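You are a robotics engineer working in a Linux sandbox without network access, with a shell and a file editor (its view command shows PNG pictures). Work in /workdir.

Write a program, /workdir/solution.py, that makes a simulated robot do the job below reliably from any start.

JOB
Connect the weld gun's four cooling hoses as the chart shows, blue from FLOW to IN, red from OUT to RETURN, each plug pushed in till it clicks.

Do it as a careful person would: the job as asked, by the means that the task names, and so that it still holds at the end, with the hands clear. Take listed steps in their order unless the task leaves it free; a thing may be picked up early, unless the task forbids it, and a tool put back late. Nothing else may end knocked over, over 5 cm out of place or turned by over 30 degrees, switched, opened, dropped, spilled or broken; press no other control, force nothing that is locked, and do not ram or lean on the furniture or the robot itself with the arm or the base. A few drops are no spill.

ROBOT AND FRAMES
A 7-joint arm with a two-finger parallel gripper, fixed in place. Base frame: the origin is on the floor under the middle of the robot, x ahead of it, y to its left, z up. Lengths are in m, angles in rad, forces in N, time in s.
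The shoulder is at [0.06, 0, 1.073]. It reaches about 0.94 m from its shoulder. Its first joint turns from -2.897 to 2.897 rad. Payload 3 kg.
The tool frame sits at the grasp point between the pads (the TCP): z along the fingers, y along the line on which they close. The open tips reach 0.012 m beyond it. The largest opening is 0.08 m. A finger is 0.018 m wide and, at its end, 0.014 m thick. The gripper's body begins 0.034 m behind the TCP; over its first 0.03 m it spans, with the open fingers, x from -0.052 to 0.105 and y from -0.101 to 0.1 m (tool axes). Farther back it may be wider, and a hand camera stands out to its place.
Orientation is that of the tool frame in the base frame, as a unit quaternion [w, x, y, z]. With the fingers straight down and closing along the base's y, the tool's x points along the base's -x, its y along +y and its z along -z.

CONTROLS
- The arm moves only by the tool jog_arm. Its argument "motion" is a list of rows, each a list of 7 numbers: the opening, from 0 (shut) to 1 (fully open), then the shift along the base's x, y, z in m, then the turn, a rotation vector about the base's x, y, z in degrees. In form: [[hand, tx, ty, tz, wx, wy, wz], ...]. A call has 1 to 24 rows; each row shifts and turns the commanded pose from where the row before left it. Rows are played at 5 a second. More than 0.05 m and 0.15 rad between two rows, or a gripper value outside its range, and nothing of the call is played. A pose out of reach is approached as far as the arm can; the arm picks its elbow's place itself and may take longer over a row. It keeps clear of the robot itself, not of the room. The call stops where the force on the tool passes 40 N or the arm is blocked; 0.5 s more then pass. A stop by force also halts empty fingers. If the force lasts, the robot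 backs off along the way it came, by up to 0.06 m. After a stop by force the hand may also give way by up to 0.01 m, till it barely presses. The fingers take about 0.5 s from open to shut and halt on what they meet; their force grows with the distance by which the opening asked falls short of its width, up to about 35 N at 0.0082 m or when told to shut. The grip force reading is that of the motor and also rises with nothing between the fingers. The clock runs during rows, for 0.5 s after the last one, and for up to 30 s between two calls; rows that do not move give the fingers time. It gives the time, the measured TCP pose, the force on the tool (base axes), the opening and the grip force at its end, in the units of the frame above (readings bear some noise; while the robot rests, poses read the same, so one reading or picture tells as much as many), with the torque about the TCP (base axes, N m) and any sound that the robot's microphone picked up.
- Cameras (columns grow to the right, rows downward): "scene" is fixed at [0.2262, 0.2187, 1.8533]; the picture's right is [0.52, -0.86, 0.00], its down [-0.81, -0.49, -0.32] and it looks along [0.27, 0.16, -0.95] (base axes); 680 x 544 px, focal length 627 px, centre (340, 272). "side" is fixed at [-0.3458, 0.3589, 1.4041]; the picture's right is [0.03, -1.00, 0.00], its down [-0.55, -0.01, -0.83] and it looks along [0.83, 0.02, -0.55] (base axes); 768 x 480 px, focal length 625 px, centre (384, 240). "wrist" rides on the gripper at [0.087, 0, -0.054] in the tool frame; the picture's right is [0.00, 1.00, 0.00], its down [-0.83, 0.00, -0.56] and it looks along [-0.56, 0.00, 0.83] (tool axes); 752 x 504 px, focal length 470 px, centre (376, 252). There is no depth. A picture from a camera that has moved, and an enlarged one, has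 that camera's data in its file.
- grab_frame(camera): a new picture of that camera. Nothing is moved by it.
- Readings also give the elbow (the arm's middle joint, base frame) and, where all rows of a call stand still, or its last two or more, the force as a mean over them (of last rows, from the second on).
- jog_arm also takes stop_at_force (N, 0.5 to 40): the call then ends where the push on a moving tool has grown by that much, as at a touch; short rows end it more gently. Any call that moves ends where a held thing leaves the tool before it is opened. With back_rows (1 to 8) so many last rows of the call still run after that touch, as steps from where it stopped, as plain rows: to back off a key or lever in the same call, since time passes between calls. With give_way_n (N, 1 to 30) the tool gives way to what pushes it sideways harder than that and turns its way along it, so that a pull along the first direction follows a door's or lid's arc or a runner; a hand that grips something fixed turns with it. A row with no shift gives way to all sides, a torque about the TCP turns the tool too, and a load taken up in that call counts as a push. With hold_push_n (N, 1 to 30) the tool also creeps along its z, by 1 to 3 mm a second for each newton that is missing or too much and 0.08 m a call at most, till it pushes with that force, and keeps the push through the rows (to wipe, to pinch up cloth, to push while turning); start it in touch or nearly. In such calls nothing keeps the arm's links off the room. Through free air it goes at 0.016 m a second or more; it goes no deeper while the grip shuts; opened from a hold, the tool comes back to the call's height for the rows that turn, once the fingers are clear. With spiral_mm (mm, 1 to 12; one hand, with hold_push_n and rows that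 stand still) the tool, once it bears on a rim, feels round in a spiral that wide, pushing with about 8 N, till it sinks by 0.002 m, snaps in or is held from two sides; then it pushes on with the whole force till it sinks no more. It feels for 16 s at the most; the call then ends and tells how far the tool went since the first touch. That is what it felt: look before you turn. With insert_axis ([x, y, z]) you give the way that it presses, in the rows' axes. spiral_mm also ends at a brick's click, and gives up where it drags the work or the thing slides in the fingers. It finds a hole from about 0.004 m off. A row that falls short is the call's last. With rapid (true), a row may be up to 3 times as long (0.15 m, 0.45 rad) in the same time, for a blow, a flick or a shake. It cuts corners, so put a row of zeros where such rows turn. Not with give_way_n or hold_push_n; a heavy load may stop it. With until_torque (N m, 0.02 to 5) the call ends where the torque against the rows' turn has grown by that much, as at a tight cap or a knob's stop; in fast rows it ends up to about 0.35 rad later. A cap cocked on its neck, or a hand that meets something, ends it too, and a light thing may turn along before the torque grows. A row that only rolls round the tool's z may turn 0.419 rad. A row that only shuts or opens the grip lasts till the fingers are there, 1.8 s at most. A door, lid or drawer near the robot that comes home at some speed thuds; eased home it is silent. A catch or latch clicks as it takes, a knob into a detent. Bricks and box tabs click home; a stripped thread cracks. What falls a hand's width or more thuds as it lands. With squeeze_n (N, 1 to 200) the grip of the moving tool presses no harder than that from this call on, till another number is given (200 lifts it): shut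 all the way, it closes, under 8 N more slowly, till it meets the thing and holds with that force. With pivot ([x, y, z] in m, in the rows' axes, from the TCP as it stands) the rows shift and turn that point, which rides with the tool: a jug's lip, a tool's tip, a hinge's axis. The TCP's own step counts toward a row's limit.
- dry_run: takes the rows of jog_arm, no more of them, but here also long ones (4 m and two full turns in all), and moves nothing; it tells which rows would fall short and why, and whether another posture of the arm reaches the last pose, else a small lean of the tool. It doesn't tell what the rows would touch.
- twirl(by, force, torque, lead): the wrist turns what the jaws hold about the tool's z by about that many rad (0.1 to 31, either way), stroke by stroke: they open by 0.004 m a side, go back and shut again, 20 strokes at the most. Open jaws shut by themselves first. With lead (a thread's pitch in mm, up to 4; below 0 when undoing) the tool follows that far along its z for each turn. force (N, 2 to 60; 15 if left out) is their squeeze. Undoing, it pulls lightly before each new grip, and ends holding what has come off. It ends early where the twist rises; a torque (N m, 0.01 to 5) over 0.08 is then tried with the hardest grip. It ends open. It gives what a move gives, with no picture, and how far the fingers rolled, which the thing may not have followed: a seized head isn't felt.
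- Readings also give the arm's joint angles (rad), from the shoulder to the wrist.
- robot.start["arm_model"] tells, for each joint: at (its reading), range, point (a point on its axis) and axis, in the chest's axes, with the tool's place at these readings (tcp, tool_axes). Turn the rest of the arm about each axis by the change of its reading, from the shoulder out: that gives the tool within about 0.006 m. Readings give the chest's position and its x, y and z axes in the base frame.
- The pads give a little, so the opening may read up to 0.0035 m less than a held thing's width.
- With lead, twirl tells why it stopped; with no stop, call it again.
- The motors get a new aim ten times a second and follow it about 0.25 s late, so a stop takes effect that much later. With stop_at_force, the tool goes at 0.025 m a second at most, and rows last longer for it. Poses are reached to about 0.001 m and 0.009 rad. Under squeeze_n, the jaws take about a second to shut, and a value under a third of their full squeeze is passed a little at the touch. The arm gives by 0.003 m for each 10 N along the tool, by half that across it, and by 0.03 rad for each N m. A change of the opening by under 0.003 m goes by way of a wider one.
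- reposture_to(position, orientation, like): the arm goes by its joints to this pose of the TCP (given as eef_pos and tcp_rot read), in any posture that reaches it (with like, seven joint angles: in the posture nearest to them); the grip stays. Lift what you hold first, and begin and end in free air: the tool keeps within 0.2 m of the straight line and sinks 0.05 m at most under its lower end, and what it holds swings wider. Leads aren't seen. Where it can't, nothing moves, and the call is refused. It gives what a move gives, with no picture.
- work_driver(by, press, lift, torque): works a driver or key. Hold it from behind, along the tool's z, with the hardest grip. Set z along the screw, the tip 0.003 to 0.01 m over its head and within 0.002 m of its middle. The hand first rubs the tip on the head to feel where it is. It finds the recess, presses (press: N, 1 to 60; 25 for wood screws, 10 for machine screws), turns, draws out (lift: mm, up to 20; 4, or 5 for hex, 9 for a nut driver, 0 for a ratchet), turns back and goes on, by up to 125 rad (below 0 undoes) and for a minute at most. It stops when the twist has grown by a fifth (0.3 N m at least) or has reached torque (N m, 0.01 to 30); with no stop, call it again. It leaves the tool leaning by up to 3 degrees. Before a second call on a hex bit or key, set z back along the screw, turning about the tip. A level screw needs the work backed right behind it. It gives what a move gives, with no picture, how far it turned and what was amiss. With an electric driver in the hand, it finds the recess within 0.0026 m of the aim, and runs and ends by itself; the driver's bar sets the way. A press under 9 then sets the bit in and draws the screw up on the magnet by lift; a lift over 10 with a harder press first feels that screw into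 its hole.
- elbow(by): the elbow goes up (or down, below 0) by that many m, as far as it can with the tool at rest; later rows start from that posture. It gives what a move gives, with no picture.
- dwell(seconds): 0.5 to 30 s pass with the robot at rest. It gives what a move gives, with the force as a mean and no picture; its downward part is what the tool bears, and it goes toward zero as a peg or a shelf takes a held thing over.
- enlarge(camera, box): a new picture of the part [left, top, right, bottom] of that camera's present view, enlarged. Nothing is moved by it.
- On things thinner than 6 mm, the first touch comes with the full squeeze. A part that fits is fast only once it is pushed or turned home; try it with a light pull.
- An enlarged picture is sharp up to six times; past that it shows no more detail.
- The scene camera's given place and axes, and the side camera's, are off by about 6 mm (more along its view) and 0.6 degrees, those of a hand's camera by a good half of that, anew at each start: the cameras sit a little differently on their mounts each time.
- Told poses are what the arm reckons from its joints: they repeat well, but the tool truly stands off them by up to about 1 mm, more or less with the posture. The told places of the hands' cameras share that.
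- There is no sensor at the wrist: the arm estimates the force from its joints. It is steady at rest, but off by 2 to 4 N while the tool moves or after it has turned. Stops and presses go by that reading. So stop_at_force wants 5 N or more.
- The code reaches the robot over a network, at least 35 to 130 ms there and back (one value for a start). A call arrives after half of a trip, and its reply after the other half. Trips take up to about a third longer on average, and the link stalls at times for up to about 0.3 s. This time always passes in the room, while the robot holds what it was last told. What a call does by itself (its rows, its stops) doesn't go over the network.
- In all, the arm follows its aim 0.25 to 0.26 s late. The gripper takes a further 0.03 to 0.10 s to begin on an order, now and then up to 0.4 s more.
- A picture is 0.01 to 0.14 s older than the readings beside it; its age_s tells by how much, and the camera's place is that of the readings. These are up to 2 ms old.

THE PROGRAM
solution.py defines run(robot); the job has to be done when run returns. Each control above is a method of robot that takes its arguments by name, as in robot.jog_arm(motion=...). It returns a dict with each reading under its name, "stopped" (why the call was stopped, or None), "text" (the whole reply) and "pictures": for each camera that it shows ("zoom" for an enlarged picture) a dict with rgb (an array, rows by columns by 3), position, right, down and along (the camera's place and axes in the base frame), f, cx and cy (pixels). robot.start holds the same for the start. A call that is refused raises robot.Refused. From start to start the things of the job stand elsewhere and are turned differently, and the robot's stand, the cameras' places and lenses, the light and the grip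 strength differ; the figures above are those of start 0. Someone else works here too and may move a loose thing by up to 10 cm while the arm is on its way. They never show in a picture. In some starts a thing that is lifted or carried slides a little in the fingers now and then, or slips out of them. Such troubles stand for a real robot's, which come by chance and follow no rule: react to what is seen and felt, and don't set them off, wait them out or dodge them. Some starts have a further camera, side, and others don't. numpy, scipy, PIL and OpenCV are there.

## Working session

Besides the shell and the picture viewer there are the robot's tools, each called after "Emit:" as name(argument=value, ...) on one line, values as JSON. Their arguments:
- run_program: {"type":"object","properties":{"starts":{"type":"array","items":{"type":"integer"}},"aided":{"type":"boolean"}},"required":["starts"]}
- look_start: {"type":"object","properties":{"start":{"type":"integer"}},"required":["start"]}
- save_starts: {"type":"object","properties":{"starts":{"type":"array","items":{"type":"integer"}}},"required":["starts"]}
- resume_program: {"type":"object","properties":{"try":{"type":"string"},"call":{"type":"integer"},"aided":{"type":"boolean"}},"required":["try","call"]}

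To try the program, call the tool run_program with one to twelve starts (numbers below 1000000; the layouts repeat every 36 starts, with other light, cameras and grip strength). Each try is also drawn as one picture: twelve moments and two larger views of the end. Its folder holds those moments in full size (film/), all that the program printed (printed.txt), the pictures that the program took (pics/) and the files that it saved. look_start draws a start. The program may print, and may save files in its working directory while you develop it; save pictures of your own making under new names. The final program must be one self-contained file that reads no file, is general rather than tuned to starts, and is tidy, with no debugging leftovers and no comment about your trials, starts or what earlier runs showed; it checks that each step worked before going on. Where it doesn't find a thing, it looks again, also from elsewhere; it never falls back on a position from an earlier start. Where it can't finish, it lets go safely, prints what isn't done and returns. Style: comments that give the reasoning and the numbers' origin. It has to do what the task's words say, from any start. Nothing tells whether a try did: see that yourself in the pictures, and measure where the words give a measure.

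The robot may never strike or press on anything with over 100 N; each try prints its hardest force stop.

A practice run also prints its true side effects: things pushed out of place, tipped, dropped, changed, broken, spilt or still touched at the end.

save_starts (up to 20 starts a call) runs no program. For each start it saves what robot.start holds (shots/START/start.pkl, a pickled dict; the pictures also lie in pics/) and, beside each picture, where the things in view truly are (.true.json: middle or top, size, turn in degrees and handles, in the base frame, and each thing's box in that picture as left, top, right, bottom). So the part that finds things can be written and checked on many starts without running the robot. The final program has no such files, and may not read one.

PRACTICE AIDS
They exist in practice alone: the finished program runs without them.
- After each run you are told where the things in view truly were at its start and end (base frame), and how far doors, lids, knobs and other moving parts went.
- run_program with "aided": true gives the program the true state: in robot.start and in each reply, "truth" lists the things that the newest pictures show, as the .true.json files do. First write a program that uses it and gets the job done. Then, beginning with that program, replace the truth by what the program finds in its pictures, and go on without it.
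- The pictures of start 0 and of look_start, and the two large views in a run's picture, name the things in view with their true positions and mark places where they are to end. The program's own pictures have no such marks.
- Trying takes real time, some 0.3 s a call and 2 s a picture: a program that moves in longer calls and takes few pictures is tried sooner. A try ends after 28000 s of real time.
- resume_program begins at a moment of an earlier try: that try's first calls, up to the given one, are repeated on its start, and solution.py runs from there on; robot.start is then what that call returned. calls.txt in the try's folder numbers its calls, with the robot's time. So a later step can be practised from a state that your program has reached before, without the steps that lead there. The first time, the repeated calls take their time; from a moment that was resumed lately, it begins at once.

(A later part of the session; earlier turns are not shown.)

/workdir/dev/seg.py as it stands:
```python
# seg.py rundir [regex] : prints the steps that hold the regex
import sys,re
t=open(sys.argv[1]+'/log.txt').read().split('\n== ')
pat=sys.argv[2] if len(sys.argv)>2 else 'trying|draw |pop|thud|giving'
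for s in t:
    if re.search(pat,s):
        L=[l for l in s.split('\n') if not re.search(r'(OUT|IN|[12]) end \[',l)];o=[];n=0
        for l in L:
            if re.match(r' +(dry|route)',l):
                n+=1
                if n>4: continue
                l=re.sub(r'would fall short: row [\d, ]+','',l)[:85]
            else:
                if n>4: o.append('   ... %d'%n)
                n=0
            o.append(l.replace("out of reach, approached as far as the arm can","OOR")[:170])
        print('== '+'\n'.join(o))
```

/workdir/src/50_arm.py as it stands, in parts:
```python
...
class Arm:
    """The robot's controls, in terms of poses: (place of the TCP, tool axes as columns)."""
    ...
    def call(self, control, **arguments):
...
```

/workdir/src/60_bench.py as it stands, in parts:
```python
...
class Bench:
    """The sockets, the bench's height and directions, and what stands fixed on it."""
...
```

Emit:
run_program(starts=[68,40,71,72,45,55])

```text
start 68: the program crashed; ended at 208 s after 125 calls; force stops 0; side effects: none; picture: runs/035_start68/film.png
truly, at the start (base frame, m): blue hose middle [0.225, 0.602, 0.744]; blue hose plug middle [0.105, 0.738, 0.748], turned -138.0 degrees; blue hose plug middle [0.344, 0.466, 0.748], turned -138.0 degrees; red hose middle [0.281, 0.642, 0.744]; red hose plug middle [0.144, 0.761, 0.748], turned -130.0 degrees; red hose plug middle [0.416, 0.522, 0.748], turned -130.0 degrees; blue hose middle [0.671, 0.309, 0.744]; blue hose plug middle [0.529, 0.422, 0.748], turned -128.0 degrees; blue hose plug middle [0.811, 0.194, 0.748], turned -128.0 degrees; red hose middle [0.579, 0.29, 0.744]; red hose plug middle [0.463, 0.428, 0.748], turned -139.0 degrees; red hose plug middle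 [0.695, 0.15, 0.748], turned -139.0 degrees
truly, at the end (base frame, m): blue hose middle [0.225, 0.602, 0.744]; blue hose plug middle [0.105, 0.738, 0.748], turned -138.0 degrees; blue hose plug middle [0.344, 0.466, 0.748], turned -138.0 degrees; red hose middle [0.454, 0.67, 0.852]; red hose plug middle [0.327, 0.676, 0.758], turned -101.0 degrees; red hose plug middle [0.564, 0.615, 0.809], turned 54.0 degrees; blue hose middle [0.671, 0.309, 0.744]; blue hose plug middle [0.529, 0.422, 0.748], turned -128.0 degrees; blue hose plug middle [0.811, 0.194, 0.748], turned -128.0 degrees; red hose middle [0.653, 0.504, 0.901]; red hose plug middle [0.615, 0.564, 0.809], turned -151.0 degrees; red hose plug middle [0.709, 0.422, 0.815], turned 123.0 degrees

Traceback (most recent call last):
  File "solution.py", line 1498, in run
    with contextlib.redirect_stdout(buf): _run(robot)
                                          ~~~~^^^^^^^
  File "solution.py", line 1459, in run
    job.work()
    ~~~~~~~~^^
  File "solution.py", line 1235, in work
    self.connect(*step)
    ~~~~~~~~~~~~^^^^^^^
  File "solution.py", line 1270, in connect
    planner = self.look_round(rightward)
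  File "solution.py", line 1254, in look_round
    return Planner(self.arm, self.bench, self.eyes.plugs(self.bench, seated))
                                         ~~~~~~~~~~~~~~~^^^^^^^^^^^^^^^^^^^^
  File "solution.py", line 933, in plugs
    plugs += filter(None, [plug_at_end(self.views, ends[0], bench.z)])
                           ~~~~~~~~~~~^^^^^^^^^^^^^^^^^^^^^^^^^^^^^^
  File "solution.py", line 522, in plug_at_end
    end = fit_plug(views, Plug(plug.colour, plug.hose[k] + PLUG_BACK * way, way), bench_z)
  File "solution.py", line 370, in fit_plug
    uv = np.mgrid[low[0]:high[0], low[1]:high[1]].reshape(2, -1).T
         ~~~~~~~~^^^^^^^^^^^^^^^^^^^^^^^^^^^^^^^^
ValueError: negative dimensions are not allowed

start 40: the program ran to its end; ended at 542 s after 311 calls; force stops 0; side effects: none; picture: runs/035_start40/film.png
truly, at the start (base frame, m): blue hose middle [0.343, 0.449, 0.744]; blue hose plug middle [0.226, 0.587, 0.748], turned -139.0 degrees; blue hose plug middle [0.459, 0.31, 0.748], turned -139.0 degrees; red hose middle [0.305, 0.595, 0.744]; red hose plug middle [0.18, 0.725, 0.748], turned -135.0 degrees; red hose plug middle [0.43, 0.463, 0.748], turned -135.0 degrees; blue hose middle [0.741, 0.271, 0.744]; blue hose plug middle [0.601, 0.384, 0.748], turned -135.0 degrees; blue hose plug middle [0.854, 0.126, 0.748], turned -135.0 degrees; red hose middle [0.632, 0.308, 0.744]; red hose plug middle [0.495, 0.426, 0.748], turned -130.0 degrees; red hose plug middle [0.768, 0.188, 0.748], turned -130.0 degrees
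truly, at the end (base frame, m): blue hose middle [0.52, 0.625, 0.909]; blue hose plug middle [0.486, 0.688, 0.831], turned -162.0 degrees; blue hose plug middle [0.554, 0.534, 0.809], turned 71.0 degrees; red hose middle [0.512, 0.623, 0.909]; red hose plug middle [0.443, 0.645, 0.831], turned -90.0 degrees; red hose plug middle [0.599, 0.58, 0.809], turned 53.0 degrees; blue hose middle [0.666, 0.465, 0.909]; blue hose plug middle [0.705, 0.426, 0.815], turned 159.0 degrees; blue hose plug middle [0.605, 0.484, 0.809], turned 34.0 degrees; red hose middle [0.693, 0.479, 0.899]; red hose plug middle [0.65, 0.529, 0.809], turned -144.0 degrees; red hose plug middle [0.744, 0.387, 0.815], turned 103.0 degrees
free wrist [0.822, 1.148, 0.227, 1.031, 1.703, -0.574, -1.522]
trying again: the arm couldn't follow its way
all four hoses are connected

start 71: the program crashed; ended at 284 s after 151 calls; force stops 0; side effects: none; picture: runs/035_start71/film.png
truly, at the start (base frame, m): blue hose middle [0.33, 0.476, 0.744]; blue hose plug middle [0.204, 0.606, 0.748], turned -135.0 degrees; blue hose plug middle [0.456, 0.345, 0.748], turned -135.0 degrees; red hose middle [0.464, 0.545, 0.744]; red hose plug middle [0.343, 0.679, 0.748], turned -137.0 degrees; red hose plug middle [0.584, 0.409, 0.748], turned -137.0 degrees; blue hose middle [0.72, 0.227, 0.744]; blue hose plug middle [0.571, 0.328, 0.748], turned -123.0 degrees; blue hose plug middle [0.869, 0.123, 0.748], turned -124.0 degrees; red hose middle [0.702, 0.167, 0.744]; red hose plug middle [0.547, 0.262, 0.748], turned -121.0 degrees; red hose plug middle [0.855, 0.071, 0.748], turned -121.0 degrees
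truly, at the end (base frame, m): blue hose middle [0.33, 0.476, 0.744]; blue hose plug middle [0.204, 0.606, 0.748], turned -135.0 degrees; blue hose plug middle [0.456, 0.345, 0.748], turned -135.0 degrees; red hose middle [0.542, 0.581, 0.854]; red hose plug middle [0.407, 0.604, 0.758], turned 83.0 degrees; red hose plug middle [0.635, 0.544, 0.809], turned -140.0 degrees; blue hose middle [0.72, 0.227, 0.744]; blue hose plug middle [0.571, 0.329, 0.748], turned -123.0 degrees; blue hose plug middle [0.869, 0.123, 0.748], turned 57.0 degrees; red hose middle [0.725, 0.436, 0.901]; red hose plug middle [0.686, 0.494, 0.809], turned -152.0 degrees; red hose plug middle [0.78, 0.351, 0.815], turned 99.0 degrees
draw [ -64 -107    4] [-44.   0. -44.] [  55 -216   12] [-47.   0. -47.] 0.0 1.4096224234791437
Traceback (most recent call last):
  File "solution.py", line 1498, in run
    with contextlib.redirect_stdout(buf): _run(robot)
                                          ~~~~^^^^^^^
  File "solution.py", line 1459, in run
    job.work()
    ~~~~~~~~^^
  File "solution.py", line 1235, in work
    self.connect(*step)
    ~~~~~~~~~~~~^^^^^^^
  File "solution.py", line 1270, in connect
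    planner = self.look_round(rightward)
  File "solution.py", line 1254, in look_round
    return Planner(self.arm, self.bench, self.eyes.plugs(self.bench, seated))
                                         ~~~~~~~~~~~~~~~^^^^^^^^^^^^^^^^^^^^
  File "solution.py", line 933, in plugs
    plugs += filter(None, [plug_at_end(self.views, ends[0], bench.z)])
                           ~~~~~~~~~~~^^^^^^^^^^^^^^^^^^^^^^^^^^^^^^
  File "solution.py", line 522, in plug_at_end
    end = fit_plug(views, Plug(plug.colour, plug.hose[k] + PLUG_BACK * way, way), bench_z)
  File "solution.py", line 370, in fit_plug
    uv = np.mgrid[low[0]:high[0], low[1]:high[1]].reshape(2, -1).T
         ~~~~~~~~^^^^^^^^^^^^^^^^^^^^^^^^^^^^^^^^
ValueError: negative dimensions are not allowed

start 72: the program ran to its end; ended at 565 s after 338 calls; force stops 0; side effects: none; picture: runs/035_start72/film.png
truly, at the start (base frame, m): blue hose middle [0.295, 0.593, 0.744]; blue hose plug middle [0.206, 0.751, 0.748], turned -150.0 degrees; blue hose plug middle [0.383, 0.435, 0.748], turned -150.0 degrees; red hose middle [0.359, 0.609, 0.744]; red hose plug middle [0.271, 0.767, 0.748], turned -150.0 degrees; red hose plug middle [0.446, 0.45, 0.748], turned -150.0 degrees; blue hose middle [0.645, 0.28, 0.744]; blue hose plug middle [0.498, 0.385, 0.748], turned -125.0 degrees; blue hose plug middle [0.791, 0.173, 0.748], turned -125.0 degrees; red hose middle [0.692, 0.141, 0.744]; red hose plug middle [0.582, 0.284, 0.748], turned -142.0 degrees; red hose plug middle [0.8, -0.004, 0.748], turned -142.0 degrees
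truly, at the end (base frame, m): blue hose middle [0.554, 0.588, 0.91]; blue hose plug middle [0.521, 0.653, 0.831], turned -165.0 degrees; blue hose plug middle [0.59, 0.499, 0.809], turned 91.0 degrees; red hose middle [0.548, 0.591, 0.907]; red hose plug middle [0.478, 0.61, 0.831], turned -78.0 degrees; red hose plug middle [0.635, 0.545, 0.809], turned 61.0 degrees; blue hose middle [0.682, 0.439, 0.906]; blue hose plug middle [0.64, 0.448, 0.809], turned -150.0 degrees; blue hose plug middle [0.74, 0.391, 0.815], turned 35.0 degrees; red hose middle [0.726, 0.435, 0.901]; red hose plug middle [0.686, 0.494, 0.809], turned -174.0 degrees; red hose plug middle [0.78, 0.351, 0.815], turned 95.0 degrees
trying again: the plug didn't click into transformer IN
all four hoses are connected

start 45: the program crashed; ended at 298 s after 165 calls; force stops 0; side effects: none; picture: runs/035_start45/film.png
truly, at the start (base frame, m): blue hose middle [0.207, 0.543, 0.744]; blue hose plug middle [0.07, 0.661, 0.748], turned -130.0 degrees; blue hose plug middle [0.342, 0.422, 0.748], turned -130.0 degrees; red hose middle [0.298, 0.633, 0.744]; red hose plug middle [0.196, 0.782, 0.748], turned -145.0 degrees; red hose plug middle [0.399, 0.483, 0.748], turned -145.0 degrees; blue hose middle [0.626, 0.232, 0.744]; blue hose plug middle [0.507, 0.368, 0.748], turned -138.0 degrees; blue hose plug middle [0.744, 0.095, 0.748], turned -138.0 degrees; red hose middle [0.504, 0.205, 0.744]; red hose plug middle [0.373, 0.329, 0.748], turned -133.0 degrees; red hose plug middle [0.634, 0.078, 0.748], turned -133.0 degrees
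truly, at the end (base frame, m): blue hose middle [0.207, 0.543, 0.744]; blue hose plug middle [0.07, 0.661, 0.748], turned -130.0 degrees; blue hose plug middle [0.342, 0.422, 0.748], turned -130.0 degrees; red hose middle [0.423, 0.634, 0.858]; red hose plug middle [0.31, 0.632, 0.76], turned -100.0 degrees; red hose plug middle [0.529, 0.58, 0.809], turned 49.0 degrees; blue hose middle [0.626, 0.232, 0.744]; blue hose plug middle [0.507, 0.368, 0.748], turned -138.0 degrees; blue hose plug middle [0.744, 0.095, 0.748], turned -138.0 degrees; red hose middle [0.617, 0.468, 0.901]; red hose plug middle [0.58, 0.529, 0.809], turned -157.0 degrees; red hose plug middle [0.674, 0.387, 0.815], turned 117.0 degrees
draw [-363  -71    4] [-53.   0. -53.] [-359 -163   12] [-40.   0. -40.] 0.0 0.3897512935264157
Traceback (most recent call last):
  File "solution.py", line 1498, in run
    with contextlib.redirect_stdout(buf): _run(robot)
                                          ~~~~^^^^^^^
  File "solution.py", line 1459, in run
    job.work()
    ~~~~~~~~^^
  File "solution.py", line 1235, in work
    self.connect(*step)
    ~~~~~~~~~~~~^^^^^^^
  File "solution.py", line 1270, in connect
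    planner = self.look_round(rightward)
  File "solution.py", line 1254, in look_round
    return Planner(self.arm, self.bench, self.eyes.plugs(self.bench, seated))
                                         ~~~~~~~~~~~~~~~^^^^^^^^^^^^^^^^^^^^
  File "solution.py", line 933, in plugs
    plugs += filter(None, [plug_at_end(self.views, ends[0], bench.z)])
                           ~~~~~~~~~~~^^^^^^^^^^^^^^^^^^^^^^^^^^^^^^
  File "solution.py", line 522, in plug_at_end
    end = fit_plug(views, Plug(plug.colour, plug.hose[k] + PLUG_BACK * way, way), bench_z)
  File "solution.py", line 370, in fit_plug
    uv = np.mgrid[low[0]:high[0], low[1]:high[1]].reshape(2, -1).T
         ~~~~~~~~^^^^^^^^^^^^^^^^^^^^^^^^^^^^^^^^
ValueError: negative dimensions are not allowed

start 55: the program crashed; ended at 226 s after 133 calls; force stops 0; side effects: none; picture: runs/035_start55/film.png
truly, at the start (base frame, m): blue hose middle [0.219, 0.51, 0.744]; blue hose plug middle [0.105, 0.65, 0.748], turned -140.0 degrees; blue hose plug middle [0.332, 0.369, 0.748], turned -140.0 degrees; red hose middle [0.31, 0.556, 0.744]; red hose plug middle [0.164, 0.662, 0.748], turned -125.0 degrees; red hose plug middle [0.456, 0.448, 0.748], turned -125.0 degrees; blue hose middle [0.687, 0.263, 0.744]; blue hose plug middle [0.537, 0.363, 0.748], turned -123.0 degrees; blue hose plug middle [0.837, 0.161, 0.748], turned -123.0 degrees; red hose middle [0.589, 0.21, 0.744]; red hose plug middle [0.457, 0.333, 0.748], turned -132.0 degrees; red hose plug middle [0.72, 0.084, 0.748], turned -132.0 degrees
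truly, at the end (base frame, m): blue hose middle [0.219, 0.51, 0.744]; blue hose plug middle [0.105, 0.65, 0.748], turned -140.0 degrees; blue hose plug middle [0.332, 0.369, 0.748], turned -140.0 degrees; red hose middle [0.419, 0.634, 0.859]; red hose plug middle [0.529, 0.58, 0.809], turned -121.0 degrees; red hose plug middle [0.302, 0.65, 0.761], turned 70.0 degrees; blue hose middle [0.687, 0.263, 0.744]; blue hose plug middle [0.537, 0.363, 0.748], turned -123.0 degrees; blue hose plug middle [0.837, 0.161, 0.748], turned -123.0 degrees; red hose middle [0.618, 0.468, 0.901]; red hose plug middle [0.58, 0.529, 0.809], turned -163.0 degrees; red hose plug middle [0.674, 0.387, 0.815], turned 118.0 degrees

Traceback (most recent call last):
  File "solution.py", line 1498, in run
    with contextlib.redirect_stdout(buf): _run(robot)
                                          ~~~~^^^^^^^
  File "solution.py", line 1459, in run
    job.work()
    ~~~~~~~~^^
  File "solution.py", line 1235, in work
    self.connect(*step)
    ~~~~~~~~~~~~^^^^^^^
  File "solution.py", line 1270, in connect
    planner = self.look_round(rightward)
  File "solution.py", line 1254, in look_round
    return Planner(self.arm, self.bench, self.eyes.plugs(self.bench, seated))
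                                         ~~~~~~~~~~~~~~~^^^^^^^^^^^^^^^^^^^^
  File "solution.py", line 933, in plugs
    plugs += filter(None, [plug_at_end(self.views, ends[0], bench.z)])
                           ~~~~~~~~~~~^^^^^^^^^^^^^^^^^^^^^^^^^^^^^^
  File "solution.py", line 522, in plug_at_end
    end = fit_plug(views, Plug(plug.colour, plug.hose[k] + PLUG_BACK * way, way), bench_z)
  File "solution.py", line 370, in fit_plug
    uv = np.mgrid[low[0]:high[0], low[1]:high[1]].reshape(2, -1).T
         ~~~~~~~~^^^^^^^^^^^^^^^^^^^^^^^^^^^^^^^^
ValueError: negative dimensions are not allowed
```

```bash
cd /workdir && for s in 40 72; do echo "##### $s"; python3 dev/seg.py runs/035_start$s '^\(' | grep -v 'refit\|^     [0-9] \|  look' | cut -c1-150; done
```

```text
##### 40
== ('red', 'gun OUT', 'RETURN 2') 52.2
   picks [(1, 42.0, 0, 0.37), (2, 42.0, 0, 0.59), (2, 35.0, 0, 0.7), (1, 35.0, 0, 1.06)]
   route side -30 heading 50 dip 55 cost 2.22 stretch 0.683 of 180
   hold 51 slant 40.1 back 20.9 shallow 7.9 y -1.1 res 0.50 0.0149 [ 0.4  0.8 -0.1  1.6 -1.1  0.7 -1.1]
   route side -30 heading 50 dip 55 cost 2.21 stretch 0.684 of 180
   hold 57 slant 40.7 back 19.3 shallow 7.7 y -1.2 res 0.50 0.0149 [ 0.   1.1  0.5  1.1  0.5  1.  -1.8]
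   SEAT gun OUT [-0.6 -0.  -1.2] [0.0002, -0.0002, -0.0067] [-1.8, -0.1, 5.4]
== ('red', 'RETURN 2', 'gun OUT') 105.6
   picks [(1, 42.0, 15, 0.03), (1, 42.0, 30, 0.11), (1, 42.0, 0, 0.17), (1, 42.0, -15, 0.45)]
   route side -115 heading 169 dip 55 cost 0.94 stretch 0.606 of 28
   hold 79 slant 39.6 back 21.2 shallow 5.1 y -1.0 res 0.25 0.0146 [ 0.7  0.5  0.   2.1  0.3  0.5 -0.4]
   route side -115 heading 169 dip 55 cost 0.91 stretch 0.604 of 24
free wrist [0.822, 1.148, 0.227, 1.031, 1.703, -0.574, -1.522]
      call 82 137.9 jog_arm  {'OOR': 'row 2 (row 2: joint 6 at its end (1 is at the shoulder); short by 0.008 m and 0.07 rad)'} [-2.7, 2.5, -0.7] [0.6
      call 83 138.8 jog_arm  {'OOR': 'row 1 (row 1: joint 6 at its end (1 is at the shoulder); short by 0.009 m and 0.087 rad)'} [-1.0, 2.0, -1.2] [0.
      call 84 139.6 jog_arm  {'OOR': 'row 1 (row 1: joint 6 at its end (1 is at the shoulder); short by 0.008 m and 0.087 rad)'} [-1.8, 2.8, -0.6] [0.
      call 85 140.4 jog_arm  {'OOR': 'row 1 (row 1: joint 6 at its end (1 is at the shoulder); short by 0.008 m and 0.087 rad)'} [-2.8, 3.2, -0.6] [0.
      call 86 141.2 jog_arm  {'OOR': 'row 1 (row 1: joint 6 at its end (1 is at the shoulder); short by 0.008 m and 0.087 rad)'} [-0.9, 1.6, 0.4] [0.6
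trying again: the arm couldn't follow its way
      call 87 147.7 jog_arm  {'OOR': 'row 9 (row 9: joint 5, 6 at its end (1 is at the shoulder); short by 0.014 m and 0.122 rad)'} [-0.6, -0.1, 0.3] 
      call 88 148.5 jog_arm  {'OOR': 'row 1 (row 1: joint 5, 6 at its end (1 is at the shoulder); short by 0.016 m and 0.105 rad)'} [0.2, 0.8, 0.6] [0
      call 89 149.3 jog_arm  {'OOR': 'row 1 (row 1: joint 5, 6 at its end (1 is at the shoulder); short by 0.016 m and 0.105 rad)'} [-1.1, 1.6, -1.5] 
      call 90 150.2 jog_arm  {'OOR': 'row 1 (row 1: joint 5, 6 at its end (1 is at the shoulder); short by 0.015 m and 0.105 rad)'} [0.1, 1.6, 1.0] [0
      call 91 151.0 jog_arm  {'OOR': 'row 1 (row 1: joint 5, 6 at its end (1 is at the shoulder); short by 0.014 m and 0.105 rad)'} [0.6, -2.2, -0.4] 
      call 92 152.2 jog_arm  {'heard': 'thud'} [0.4, -3.0, 0.1] [0.5824, 0.4503, 0.9529]
      call 93 153.1 jog_arm  {'OOR': 'row 1 (row 1: joint 5, 6 at its end (1 is at the shoulder); short by 0.005 m and 0.0 rad)'} [0.6, 0.5, -0.6] [0.
== ('red', 'RETURN 2', 'gun OUT') 153.1
   picks [(2, 42.0, 30, 0.11), (2, 42.0, 15, 0.57), (2, 35.0, 30, 0.81), (2, 35.0, 15, 1.08)]
   route side -115 heading 169 dip 55 cost 0.94 stretch 0.606 of 28
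   hold 110 slant 38.2 back 20.7 shallow 7.4 y -0.2 res 0.41 0.0149 [0.7 0.6 0.2 2.  0.6 0.3 0.3]
   route side -115 heading 169 dip 55 cost 0.98 stretch 0.602 of 26
   hold 114 slant 38.5 back 21.2 shallow 6.6 y -1.4 res 0.35 0.0149 [ 1.3  1.1 -0.6  1.6  0.7 -0.2  0.1]
   SEAT RETURN 2 [-0.6  1.1 -1.3] [-0.0002, -0.0004, -0.0092] [2.5, -2.5, 0.9]
== ('red', 'RETURN 1', 'transformer OUT') 198.7
   picks [(2, 42.0, 0, 0.61), (2, 35.0, 0, 0.7)]
   route side -80 heading 40 dip 55 cost 4.29 stretch 0.600 of 80
   hold 136 slant 39.1 back 21.9 shallow 8.2 y -1.2 res 0.56 0.0149 [ 0.9  0.7  0.3  1.8 -0.9  1.2 -0.6]
   route side -80 heading 40 dip 55 cost 4.18 stretch 0.599 of 70
   hold 141 slant 40.2 back 20.6 shallow 8.0 y -1.6 res 0.57 0.0146 [ 0.2  1.1  0.6  1.4 -2.   0.   1.4]
   SEAT RETURN 1 [-1.3  0.9 -1.2] [-0.0006, -0.0002, -0.0122] [-2.7, 3.1, 4.5]
== ('blue', 'FLOW 1', 'transformer IN') 249.4
   at end [0.0, 0.0, 0.0, 0.0]
   picks [(4, 42.0, 0, 0.0), (5, 42.0, 0, 0.0), (4, 35.0, 0, 0.7), (5, 35.0, 0, 0.7)]
   route side -65 heading 40 dip 55 cost 2.54 stretch 0.542 of 154
   hold 163 slant 40.5 back 21.6 shallow 7.3 y -0.6 res 0.35 0.0146 [ 0.7  0.5  0.2  2.2 -1.   1.  -0.5]
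   route side -60 heading 40 dip 55 cost 2.38 stretch 0.544 of 144
   hold 168 slant 40.9 back 19.9 shallow 8.2 y -1.3 res 0.36 0.0146 [-0.1  1.2  0.9  1.7 -1.5 -0.   0.3]
   hold 170 slant 40.9 back 20.1 shallow 8.1 y -1.3 res 0.30 0.0146 [-0.2  1.2  1.   1.8 -1.3  0.1  0.1]
   SEAT FLOW 1 [-1.   0.5 -1.3] [0.0, -0.0003, -0.0063] [-3.2, -2.4, 0.7]
== ('blue', 'transformer IN', 'FLOW 1') 303.1
   picks [(5, 42.0, 15, 0.05), (5, 42.0, 30, 0.11), (5, 42.0, 0, 0.18), (5, 42.0, -15, 0.35)]
   route side -110 heading 159 dip 55 cost 2.45 stretch 0.625 of 36
   hold 192 slant 37.6 back 20.2 shallow 6.0 y -0.5 res 0.22 0.0149 [1.  0.7 0.1 1.8 0.2 0.6 0.1]
   route side -110 heading 159 dip 55 cost 2.54 stretch 0.620 of 26
   hold 195 None 0.0149 [ 1.9  1.4 -1.1  1.5  1.1  0.2  0.3]
   hold 197 slant 42.0 back 18.4 shallow 19.4 y 0.5 res 0.34 0.0149 [ 1.9  1.3 -1.   1.5  1.1  0.2  0.2]
   hold 199 slant 38.0 back 20.2 shallow 6.6 y -0.8 res 0.17 0.0149 [ 1.9  1.4 -1.1  1.5  1.   0.4  0.4]
   SEAT transformer IN [-0.7  0.3 -0.9] [-0.0005, 0.0001, -0.0088] [-1.8, 2.9, 1.9]
== ('red', 'transformer OUT', 'RETURN 1') 350.5
   picks [(5, 35.0, 15, 1.55), (5, 42.0, 15, 1.92), (5, 35.0, 0, 1.92)]
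   route side -105 heading -158 dip 55 cost 0.73 stretch 0.561 of 60
   hold 222 slant 30.4 back 20.6 shallow 7.1 y -0.5 res 0.44 0.0149 [1.  0.8 0.2 1.7 0.3 0.6 0.7]
   route side -105 heading -158 dip 55 cost 0.73 stretch 0.557 of 60
   hold 225 slant 31.0 back 20.1 shallow 8.5 y -0.8 res 0.41 0.0149 [ 2.   1.2 -1.   1.9 -0.  -0.2  1.2]
   SEAT transformer OUT [ 0.   0.5 -0.8] [-0.0005, -0.0002, -0.0064] [0.5, -2.7, -1.1]
== ('blue', 'FLOW 2', 'gun IN') 394.7
   picks []
   picks [(7, 42.0, 0, 2.0), (7, 35.0, 0, 2.7)]
   route side -100 heading 150 dip 55 cost 2.30 stretch 0.540 of 154
   hold 256 slant 40.7 back 20.8 shallow 8.8 y -0.2 res 0.34 0.0146 [ 0.3  1.1 -0.1  1.2 -0.9  0.7 -1.4]
   route side -100 heading 150 dip 55 cost 2.24 stretch 0.539 of 122
   hold 263 slant 41.5 back 19.3 shallow 7.7 y -0.6 res 0.08 0.0146 [ 1.1  0.8 -0.4  1.5  2.8  0.  -2.4]
   SEAT FLOW 2 [-1.2  0.4 -1.6] [-0.0004, -0.0002, -0.0064] [-4.4, 2.9, 2.3]
== ('blue', 'gun IN', 'FLOW 2') 469.5
   picks [(7, 42.0, 0, 0.0), (7, 42.0, -15, 0.03), (7, 42.0, -30, 0.11), (7, 42.0, 15, 0.12)]
   route side -80 heading 15 dip 55 cost 1.81 stretch 0.586 of 20
   hold 286 slant 38.8 back 22.2 shallow 4.9 y -0.9 res 0.23 0.0146 [ 0.4  0.8 -0.1  1.6  0.1  0.8 -1.3]
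   route side -90 heading 15 dip 55 cost 1.72 stretch 0.582 of 18
   hold 290 slant 39.4 back 21.6 shallow 5.9 y -1.1 res 0.14 0.0146 [ 1.   0.9 -0.4  1.6  2.1  0.3 -1.9]
   SEAT gun IN [-0.7  1.2 -1.1] [-0.0003, -0.0004, -0.0063] [-2.0, 1.8, 1.9]
##### 72
== ('red', 'gun OUT', 'RETURN 2') 48.4
   picks [(1, 42.0, 0, 0.0), (1, 35.0, 0, 0.7), (0, 42.0, 0, 2.0), (2, 35.0, 0, 2.54)]
   route side -40 heading 50 dip 55 cost 2.35 stretch 0.680 of 160
   hold 51 slant 40.8 back 21.6 shallow 8.0 y 0.1 res 0.43 0.0148 [ 0.3  0.9 -0.2  1.6 -1.   0.6 -1.2]
   route side -40 heading 50 dip 55 cost 2.30 stretch 0.680 of 160
   hold 56 slant 40.6 back 20.9 shallow 8.7 y 0.4 res 0.32 0.0148 [ 0.   1.1  0.5  1.1  0.6  0.9 -1.8]
   SEAT gun OUT [ 0.1  0.2 -0.5] [0.0005, -0.0003, -0.0065] [-1.0, 4.2, 4.8]
== ('red', 'RETURN 2', 'gun OUT') 99.1
   picks [(1, 42.0, 30, 0.11), (1, 42.0, 15, 0.18), (1, 42.0, 0, 0.46), (1, 35.0, 0, 0.7)]
   route side -115 heading 168 dip 55 cost 0.93 stretch 0.609 of 26
   hold 78 slant 38.4 back 21.5 shallow 7.1 y 0.6 res 0.06 0.0146 [ 0.5  0.6  0.   1.9  0.5  0.8 -0.9]
   route side -110 heading 168 dip 55 cost 0.93 stretch 0.604 of 26
   hold 82 slant 37.9 back 21.0 shallow 7.3 y 0.2 res 0.06 0.0146 [ 1.   1.1 -0.3  1.2  2.3 -0.2 -1.8]
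   SEAT RETURN 2 [ 1.3 -0.1 -0.7] [0.0, -0.0001, -0.0096] [-2.9, 2.0, 1.7]
== ('red', 'RETURN 1', 'transformer OUT') 141.3
   picks [(2, 35.0, 0, 2.15)]
   picks [(2, 42.0, 0, 0.0), (2, 35.0, 0, 0.7), (3, 35.0, 0, 1.08)]
   route side -80 heading 40 dip 55 cost 4.29 stretch 0.600 of 80
      dry 105 (row 7: joint 7 at its end (1 is at the shoulder); short by 0.118 m and
   route side -80 heading 40 dip 75 cost 5.09 stretch 0.600 of 79
      dry 106 (row 7: joint 7 at its end (1 is at the shoulder); short by 0.12 m and 
   ... 49
   hold 138 slant 34.9 back 21.2 shallow 7.7 y 0.5 res 0.07 0.0146 [ 1.   0.7  0.   1.7 -0.6  1.1 -0.6]
   route side -75 heading 60 dip 55 cost 3.99 stretch 0.599 of 40
      dry 139 (row 4: joint 5 at its end (1 is at the shoulder); short by 0.009 m and
   route side -80 heading 40 dip 55 cost 4.63 stretch 0.599 of 39
   hold 143 slant 34.3 back 20.8 shallow 7.4 y 0.3 res 0.12 0.0143 [-0.1  1.3  1.   1.4 -2.2  0.2  1.1]
   SEAT RETURN 1 [ 0.5 -0.5 -0.5] [-0.0001, -0.0002, -0.0062] [0.3, 4.5, 2.0]
== ('blue', 'FLOW 1', 'transformer IN') 207.8
   at end [0.0, 0.0, 0.0, 0.0]
   picks [(5, 42.0, 0, 0.0), (4, 42.0, 0, 0.4), (5, 35.0, 0, 0.7), (4, 35.0, 0, 1.1)]
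   route side -50 heading 40 dip 55 cost 2.41 stretch 0.558 of 154
   hold 165 slant 41.6 back 20.6 shallow 8.6 y 0.6 res 0.05 0.0146 [ 0.8  0.7  0.3  1.8 -0.8  1.3 -0.4]
   route side -50 heading 40 dip 55 cost 2.27 stretch 0.557 of 144
   hold 170 slant 41.4 back 20.4 shallow 8.2 y 0.3 res 0.08 0.0146 [-0.2  1.1  1.   1.9 -0.5  0.1 -0.8]
   SEAT FLOW 1 [ 0.8  0.5 -0.9] [0.0001, -0.0003, -0.0063] [-1.9, 4.9, 3.0]
== ('blue', 'transformer IN', 'FLOW 1') 259.3
   picks [(5, 42.0, 15, 0.05), (5, 42.0, 30, 0.11), (5, 42.0, 0, 0.19), (5, 42.0, -15, 0.35)]
   route side -110 heading 159 dip 55 cost 2.16 stretch 0.612 of 38
   hold 193 slant 41.5 back 20.6 shallow 7.0 y 0.9 res 0.06 0.0148 [0.9 0.6 0.1 1.8 0.2 0.6 0.1]
   route side -105 heading 159 dip 55 cost 2.33 stretch 0.605 of 38
   hold 197 slant 41.4 back 20.3 shallow 7.7 y 0.2 res 0.05 0.0148 [ 1.7  1.2 -0.9  1.5  1.1  0.1 -0.1]
   SEAT transformer IN [ 0.1 -0.4  4.5] [-0.002, -0.0011, -0.0015] [-1.2, 1.0, -1.0]
   hold 203 slant 44.7 back 20.6 shallow 8.0 y 0.4 res 0.14 0.0148 [ 1.7  1.2 -0.8  1.5  1.1  0.1 -0. ]
   SEAT transformer IN [1.9 0.3 5.6] [0.0018, -0.0003, -0.0079] [-2.3, -0.6, 2.2]
   hold 208 slant 44.9 back 20.6 shallow 7.8 y 0.5 res 0.13 0.0148 [ 1.7  1.2 -0.9  1.5  1.   0.2 -0. ]
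   SEAT transformer IN [1.7 0.1 4.7] [0.0019, -0.0009, -0.0085] [-1.7, 1.9, -0.6]
trying again: the plug didn't click into transformer IN
== ('blue', 'transformer IN', 'FLOW 1') 359.9
   picks [(5, 42.0, 15, 1.53), (5, 42.0, 30, 1.61), (5, 42.0, 0, 2.0), (5, 35.0, 15, 2.23)]
   route side -155 heading 159 dip 55 cost 4.43 stretch 0.691 of 38
   hold 233 slant 43.6 back 22.8 shallow 5.7 y 0.4 res 0.35 0.0148 [0.9 0.7 0.1 1.8 0.2 0.7 0.2]
   route side -105 heading 159 dip 55 cost 4.33 stretch 0.608 of 38
   hold 237 None 0.0148 [ 1.7  1.2 -0.9  1.5  1.1  0.1 -0. ]
   hold 239 slant 43.6 back 22.3 shallow 6.6 y 0.5 res 0.24 0.0148 [ 1.7  1.1 -0.8  1.5  1.1  0.1 -0.2]
   SEAT transformer IN [ 1.5  0.8 -0.6] [0.0018, 0.0003, -0.0138] [-1.6, 2.5, -1.1]
== ('red', 'transformer OUT', 'RETURN 1') 402.2
   picks [(5, 35.0, 15, 1.87), (5, 35.0, 0, 2.2)]
   route side -110 heading -158 dip 55 cost 0.72 stretch 0.551 of 64
   hold 261 slant 28.1 back 17.4 shallow 10.6 y 0.4 res 0.45 0.0148 [0.9 0.8 0.1 1.7 0.4 0.7 0.6]
   route side -110 heading -158 dip 55 cost 0.84 stretch 0.545 of 60
   hold 265 slant 28.0 back 16.9 shallow 10.4 y 0.1 res 0.32 0.0148 [ 2.   1.2 -1.1  1.9  0.1 -0.2  1.2]
   SEAT transformer OUT [ 0.4  0.1 -0.6] [-0.0001, -0.0003, -0.0061] [-3.3, 3.8, -0.2]
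== ('blue', 'FLOW 2', 'gun IN') 445.2
   picks [(6, 42.0, 0, 0.46), (6, 35.0, 0, 0.99)]
   route side -100 heading 150 dip 55 cost 2.31 stretch 0.544 of 154
   hold 287 slant 41.6 back 20.7 shallow 7.0 y -0.2 res 0.52 0.0148 [ 0.7  0.7 -0.2  1.8  0.9  1.2  0.6]
   route side -100 heading 150 dip 55 cost 2.31 stretch 0.544 of 134
   hold 291 slant 40.6 back 19.2 shallow 7.7 y 0.2 res 0.06 0.0146 [ 1.   0.8 -0.3  1.5  2.6  0.  -2.3]
   SEAT FLOW 2 [ 0.8  0.  -0.4] [-0.0002, -0.0002, -0.0061] [-6.8, 5.5, -2.2]
== ('blue', 'gun IN', 'FLOW 2') 496.0
   picks [(7, 42.0, -15, 0.03), (7, 42.0, -30, 0.11), (7, 42.0, 0, 0.4), (7, 35.0, -15, 0.73)]
   route side -85 heading 15 dip 55 cost 1.81 stretch 0.596 of 20
   hold 313 slant 39.3 back 20.9 shallow 5.4 y 0.1 res 0.06 0.0148 [ 0.4  0.8 -0.1  1.6 -0.1  0.6 -0.9]
   route side -85 heading 15 dip 55 cost 1.72 stretch 0.594 of 18
   hold 318 slant 38.9 back 20.4 shallow 7.1 y 0.4 res 0.11 0.0148 [ 0.8  0.9 -0.3  1.5  1.9  0.4 -1.9]
   SEAT gun IN [ 1.5  0.9 -0.5] [0.0, 0.0, -0.0064] [0.8, 2.4, 0.7]
```

```bash
cd /workdir && cat > dev/t32.py <<'E'
# joint angles at pick and at seat, per socket
import sys,re,glob,numpy as np,collections
D=collections.defaultdict(list)
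for d in sorted(sum([glob.glob('runs/%s_start*'%r) for r in sys.argv[1:]],[])):
    t=open(d+'/log.txt').read()
    for s in t.split('\n== ')[1:]:
        m=re.match(r"\('\w+', '([^']*)'",s)
        h=re.findall(r'hold \d+ .*\[(.*)\]',s);fw=re.findall(r'free wrist \[(.*)\]',s)
        r=re.findall(r'route side (\S+)',s)
        if m and (len(h)>1 or fw):
            a=np.array(h[0].split(),float);b=np.array(fw[0].split(','),float) if fw else np.array(h[1].split(),float)
            D[m[1]].append('%s:%s(%.1f,%.1f>%.1f,%.1f,%.1f)%s'%(d.split('start')[1],r[-1],a[2],a[4],b[2],b[4],b[5],'!' if fw else ''))
for k,v in D.items(): print(k,*v)
E
python3 dev/t32.py 030 034 035
```

```text
transformer OUT 17:-160(-0.2,1.1>2.1,0.1,0.8) 21:-180(-0.3,0.8>2.0,0.2,1.1) 22:-160(0.1,1.0>2.0,0.2,1.0) 23:-165(0.2,1.0>-1.0,0.0,0.8) 24:-160(-0.0,0.8>2.1,0.1,0.8) 26:-160(-0.0,0.7>2.1,0.1,0.8) 27:-160(-0.2,1.0>-1.1,0.1,0.9) 30:-160(-0.1,1.1>2.0,0.2,1.0) 21:-180(0.3,1.5>-1.2,0.3,1.1) 22:-160(-0.2,1.0>2.0,0.1,1.0) 31:-160(-0.3,1.0>2.0,0.1,1.0) 32:-155(0.2,0.9>-1.0,0.1,1.1) 33:-160(-0.0,0.6>2.1,0.1,0.8) 34:-160(0.2,0.8>-1.1,0.1,0.9) 35:-160(-0.3,0.7>-1.0,0.0,0.9) 36:-160(-0.0,0.8>-1.0,0.0,0.9) 40:-105(0.2,0.3>-1.0,-0.0,-0.2) 72:-110(0.1,0.4>-1.1,0.1,-0.2)
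RETURN 1 17:-65(-0.0,-0.4>0.5,-2.4,-0.3) 21:-20(-0.5,1.4>-0.3,1.2,1.1) 22:-20(0.0,0.0>0.6,0.5,0.7) 23:-60(-0.0,-0.0>0.4,-2.5,-0.6)! 23:-60(0.0,0.6>0.9,-0.8,0.0) 24:-20(0.0,-0.1>0.7,0.3,0.8) 26:-65(-0.1,0.4>0.8,-0.3,-0.2) 27:-80(-0.1,-0.2>0.8,-2.6,0.1) 30:-25(-0.1,0.2>0.6,0.6,0.6) 21:-60(-0.1,0.9>0.9,-1.0,-0.0) 22:-65(0.1,0.5>0.2,-1.4,-0.3) 31:-20(-0.2,0.3>0.2,1.2,0.8) 32:-65(-0.0,0.0>-0.2,-1.8,-0.5)! 32:-65(-0.0,0.2>0.5,-1.2,-0.1) 33:-65(-0.1,-0.3>0.5,-2.5,-0.3) 34:-65(-0.1,0.4>0.7,-1.0,-0.1) 35:-65(0.0,0.3>0.2,-2.4,-0.6)! 35:-65(0.0,0.5>0.8,-1.0,-0.0) 36:-65(0.0,0.3>0.9,-1.1,0.1) 40:-80(0.3,-0.9>0.6,-2.0,0.0) 45:-80(0.2,-0.9>1.1,-2.5,0.4) 55:-80(0.2,0.9>1.0,-2.5,0.4) 68:-75(0.3,-0.9>0.9,-2.4,0.2) 71:-80(0.0,-1.3>1.1,-2.0,0.4) 72:-80(0.0,-0.6>1.0,-2.2,0.2)
gun OUT 17:-25(0.1,1.1>-2.1,-0.2,1.1) 21:-20(-0.0,-0.9>-0.4,1.1,1.6) 22:-20(0.1,0.8>-1.8,-0.4,1.1) 23:-35(-0.2,-1.3>0.4,0.6,1.1) 24:-25(0.0,-0.8>-0.1,1.0,1.3) 26:-25(0.3,-0.9>0.2,0.7,1.2) 27:-25(0.2,0.9>-1.9,-0.4,1.1) 30:-15(0.2,1.0>-2.0,-0.3,1.2) 21:-20(-0.3,-1.5>0.4,0.5,1.3) 22:-20(0.2,0.8>-1.8,-0.4,1.2) 31:-20(0.3,-1.0>-0.0,1.1,1.2) 32:-20(-0.1,-1.1>0.4,0.6,1.1) 33:-25(0.2,0.9>-1.8,-0.4,1.2) 34:-25(-0.2,-1.1>0.5,0.5,1.2) 35:-40(0.2,1.0>-2.1,-0.2,0.8) 36:-40(0.3,-0.8>0.5,0.7,0.9) 40:-30(-0.1,-1.1>0.5,0.5,1.0) 45:-15(-0.2,-1.4>0.2,0.8,1.2) 55:-15(-0.2,-1.2>0.4,0.6,1.2) 68:-20(-0.1,-1.1>0.4,0.6,1.1) 71:-40(-0.2,-1.0>0.5,0.5,0.9) 72:-40(-0.2,-1.0>0.5,0.6,0.9)
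RETURN 2 17:-110(0.1,-0.1>0.4,1.0,-0.6)! 21:-110(0.0,0.4>-0.8,2.9,0.2) 22:-115(0.1,0.4>0.1,0.8,-0.5)! 22:-115(0.1,0.4>-0.6,1.2,-0.1) 23:-100(0.1,-0.5>-0.1,2.5,-0.0) 24:-110(0.1,0.7>-0.4,2.4,-0.1) 26:-100(0.0,0.3>-0.3,2.6,-0.0) 27:-105(0.0,0.1>-0.5,2.7,0.1) 30:-105(-0.0,0.1>-0.6,2.7,-0.0) 21:-100(-0.0,0.4>-0.3,2.7,0.2) 22:-90(0.0,0.3>-0.1,2.6,0.1) 31:-75(0.2,-0.8>0.1,2.5,0.2) 32:-90(0.0,0.0>0.0,2.3,-0.1) 33:-85(0.0,0.1>0.1,2.3,0.1) 34:-90(-0.0,0.3>-0.1,2.6,0.2) 35:-85(-0.0,0.4>0.1,1.9,0.0) 36:-90(0.0,0.3>0.1,2.4,0.0) 40:-115(0.0,0.3>0.2,1.7,-0.6)! 40:-115(0.2,0.6>-0.6,0.7,-0.2) 45:-110(0.0,0.1>-0.6,2.5,-0.2) 55:-115(0.0,0.1>-0.5,2.4,-0.3) 68:-115(0.1,0.2>-0.7,0.5,-0.1) 71:-115(0.1,0.7>0.0,1.9,-0.4) 72:-110(0.0,0.5>-0.3,2.3,-0.2)
FLOW 1 17:-40(0.2,-1.2>-0.2,1.6,0.8) 21:-40(0.1,-0.9>-0.6,1.7,1.0) 22:-30(0.3,0.9>-2.1,-0.0,0.3) 23:-35(-0.2,-1.0>0.6,0.9,0.6) 24:-40(-0.4,-0.8>0.4,1.2,0.5) 26:-55(0.3,-0.9>1.1,-1.4,0.2) 27:-45(-0.1,-0.9>0.7,1.1,0.3) 30:-65(0.3,-0.9>0.8,-2.3,-0.0) 21:-50(0.4,-0.9>-0.4,1.7,0.8) 22:-45(-0.1,-1.2>0.6,1.4,0.3) 31:-40(0.4,-0.9>-2.0,0.4,-0.2) 32:-55(0.3,-0.9>1.0,-1.6,0.2) 33:-45(-0.2,-1.0>0.7,1.1,0.3) 34:-40(-0.2,-1.1>0.6,1.2,0.5) 35:-45(0.2,-1.1>0.4,1.2,0.4) 36:-40(-0.1,-1.1>0.7,0.8,0.4) 40:-60(0.2,-1.0>0.9,-1.5,-0.0) 72:-50(0.3,-0.8>1.0,-0.5,0.1)
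transformer IN 17:-165(0.1,0.2>-0.6,-0.4,1.1) 21:-175(0.2,-0.3>-0.5,-0.5,1.1) 22:-165(0.1,-1.5>-0.5,-0.4,1.3) 23:-175(0.1,0.3>-0.6,-0.3,1.3) 24:-165(0.1,0.3>-0.7,-0.3,1.1) 26:-170(0.1,0.3>-0.7,-0.3,1.3) 27:-170(0.1,0.3>-0.6,-0.3,1.2) 30:-160(0.1,0.3>-0.7,-0.3,1.1) 21:-175(0.2,-0.6>-0.5,-0.5,1.1) 22:-160(0.1,0.4>-0.7,-0.4,1.1) 31:-175(0.1,0.4>-0.9,-0.0,1.3) 32:-95(0.1,0.2>-0.7,0.5,-0.0) 32:-95(0.1,-0.1>-0.6,0.2,-0.0) 32:-95(0.2,0.0>-0.7,0.5,0.0) 32:-95(0.2,0.0>-0.6,0.4,-0.0) 32:-95(0.1,0.6>-0.9,1.3,0.2) 32:-95(0.1,0.7>-0.9,1.3,0.2) 32:-90(0.1,0.7>-0.9,1.5,0.2) 32:-105(0.2,0.6>-1.0,0.9,0.2) 32:-95(0.1,0.6>-1.0,1.3,0.2) 32:-95(0.1,0.2>-0.6,0.5,-0.0) 32:-85(0.2,0.1>-0.7,1.5,0.1) 32:-90(0.2,0.1>-0.9,1.4,0.2) 33:-170(0.1,0.8>-0.8,-0.1,1.2) 34:-170(0.1,-0.2>-0.4,-0.5,1.3) 35:-160(0.1,0.2>-0.7,-0.3,1.1) 36:-160(0.1,0.6>-0.9,0.0,1.1) 40:-110(0.1,0.2>-1.1,1.1,0.2) 72:-105(0.1,0.2>-0.9,1.1,0.1) 72:-105(0.1,0.2>-0.9,1.1,0.1)
FLOW 2 17:-85(-0.2,0.9>-0.5,2.3,0.4) 21:-90(-0.2,0.8>-0.3,2.6,0.5) 22:-150(-0.1,1.1>-0.9,-0.4,0.3) 22:-150(0.1,1.0>-0.8,-0.6,0.4) 23:-95(0.2,1.4>0.2,-0.2,-0.5)! 24:-150(0.3,0.9>-0.9,-0.5,0.2) 26:-100(-0.2,0.7>-0.4,2.8,0.2) 27:-110(0.6,1.3>-0.1,0.5,-0.5)! 30:-100(-0.1,-1.2>-0.7,2.8,0.2) 21:-95(-0.2,0.8>-0.3,2.7,0.4) 22:-20(0.3,0.9>-2.0,-0.3,0.7) 31:-95(-0.2,-1.4>-0.8,2.8,0.3) 32:-105(0.1,0.7>-1.0,2.5,0.2) 33:-95(0.2,1.0>0.3,0.2,-0.5)! 34:-95(0.3,-1.0>-0.1,2.8,0.1) 35:-95(-0.2,0.8>-0.2,2.4,0.1) 36:-95(0.3,-0.8>-0.0,2.6,0.0) 40:-100(-0.1,-0.9>-0.4,2.8,0.0) 72:-100(-0.2,0.9>-0.3,2.6,0.0)
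gun IN 17:-75(-0.0,-0.4>1.0,0.0,-0.2) 21:-70(-0.1,-0.1>0.9,0.5,0.1) 22:-75(-0.2,-0.4>-0.2,2.0,0.5) 23:-85(-0.1,-0.4>-0.4,2.0,0.5) 24:-95(-0.1,-0.3>1.1,-2.2,0.3) 26:-85(-0.1,-0.3>-0.6,2.1,0.5) 27:-80(-0.1,-0.2>-0.4,2.0,0.5) 30:-80(-0.1,-0.0>-0.5,2.1,0.6) 21:-85(-0.2,-0.6>-0.5,2.0,0.6) 22:-75(-0.1,0.5>0.1,1.8,0.3) 31:-85(-0.2,-0.0>-1.0,2.3,0.7) 32:-80(-0.1,-0.5>-0.6,2.1,0.5) 33:-85(-0.1,-0.6>-0.5,2.3,0.6) 34:-85(-0.2,0.0>-0.3,2.0,0.4) 35:-90(-0.1,-0.2>-0.6,2.2,0.5) 36:-85(-0.1,-0.4>-0.3,1.9,0.4) 40:-90(-0.1,0.1>-0.4,2.1,0.3) 72:-85(-0.1,-0.1>-0.3,1.9,0.4)
```

```bash
cd /workdir && cat dev/mkexp.py; sed -n 78,84p runs/035_start40/calls.txt | cut -c1-200; grep -n reposture runs/035_start40/calls.txt | head -3 | cut -c1-400; cat dev/exp.py | head -40
```

```text
import glob,pickle,sys
src=''.join(open(f).read() for f in sorted(glob.glob('/workdir/src/*.py')))+open('/workdir/dev/hooks.py').read()
open('/workdir/solution.py','w').write(src+open('/workdir/dev/exp.py').read()%(open('/workdir/runs/%s/survey.pkl'%sys.argv[1],'rb').read(),pickle.load(open('/workdir/shots/0/start.pkl','rb'))['arm_model']))
78 131.4 s jog_arm
79 131.6 s enlarge
80 131.9 s dry_run
81 136.8 s jog_arm
82 137.9 s jog_arm
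83 138.8 s jog_arm
84 139.6 s jog_arm
2:2 3.0 s reposture_to
9:9 13.8 s reposture_to
22:22 35.0 s reposture_to

def run(robot):
    s,mt,cast=pickle.loads(%r)
    am=%r
    b=Bench(s);arm=Arm(robot);e=Eyes(arm);e.cast=cast;z=.807;out=[]
    def shot(t,o,f):
        p=e.look(t,o,f);r1=dict(arm.reading);arm.call('dwell',seconds=.7);p2=arm.picture();r2=dict(arm.reading)
        rec=[]
        for pp,r in ((p,r1),(p2,r2)):
            v=e.view(pp);rec.append((v.f,v.centre,v.told_place,v.told_axes,socket_marks(v,z),r['joint angles'],r['eef_pos'],r['tcp_rot'],r['chest position'],r['chest axes']))
        out.append(rec)
    for u in (-.17,0,.17): shot(b.point(u,-.03),.4*UP-.2*b.ahead,45)
    for u, side, rise in ((0.1, 1, 58), (-0.1, 1, 58), (0, 0, 42), (-0.1, -1, 58), (0.1, -1, 58)):
        toward = b.front + side * 55
        shot(at_height(b.point(u, 0), z), 0.3 * turn(level(toward - 90), rise) @ level(toward), toward + 180)
    def orb(u,side,rise,roll=0,dist=.3):
        toward = b.front + side
        shot(at_height(b.point(u, 0), z), dist * turn(level(toward - 90), rise) @ level(toward), toward + 180+roll)
    arm.square_up(b.middle,b.z+TRAVEL)
    orb(0,0,65,120,.36);orb(0,0,65,0,.55);orb(0,0,65,-120,.36)
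    for sg in (1,-1):
        arm.square_up(b.middle,b.z+TRAVEL)
        orb(0,sg*70,38,0,.36)
        arm.call('elbow',by=-.15)
        orb(0,sg*70,38,0,.36);orb(0,0,45);orb(0,-sg*40,50)
    pickle.dump(out,open('rec.pkl','wb'))
```

```bash
cd /workdir && cat > dev/exp.py <<'E'

def run(robot):
    s,mt,cast=pickle.loads(%r)
    robot.start['arm_model']=%r
    b=Bench(s);arm=Arm(robot);arm.opening=0.0
    print(arm.reading['joint angles'],arm.reading['time'],robot.start['arm_model']['range'])
    for k in range(5):
        axes,points=arm.lines
        n=np.linalg.svd(np.c_[np.cross(axes,arm.place-points),axes].T)[2][-1]
        like=arm.reading['joint angles']+0.5*n*np.sign(n[5])
        r=arm.call('reposture_to',position=arm.reading['eef_pos'],orientation=arm.reading['tcp_rot'],like=like.tolist())
        print(n.round(2),like.round(2),r['joint angles'],r['time'],r['eef_pos'],r['force'],r['stopped'],r['width'])
    print(r['text'])
E
python3 dev/mkexp.py 035_start40
```

```text
(no output)
```

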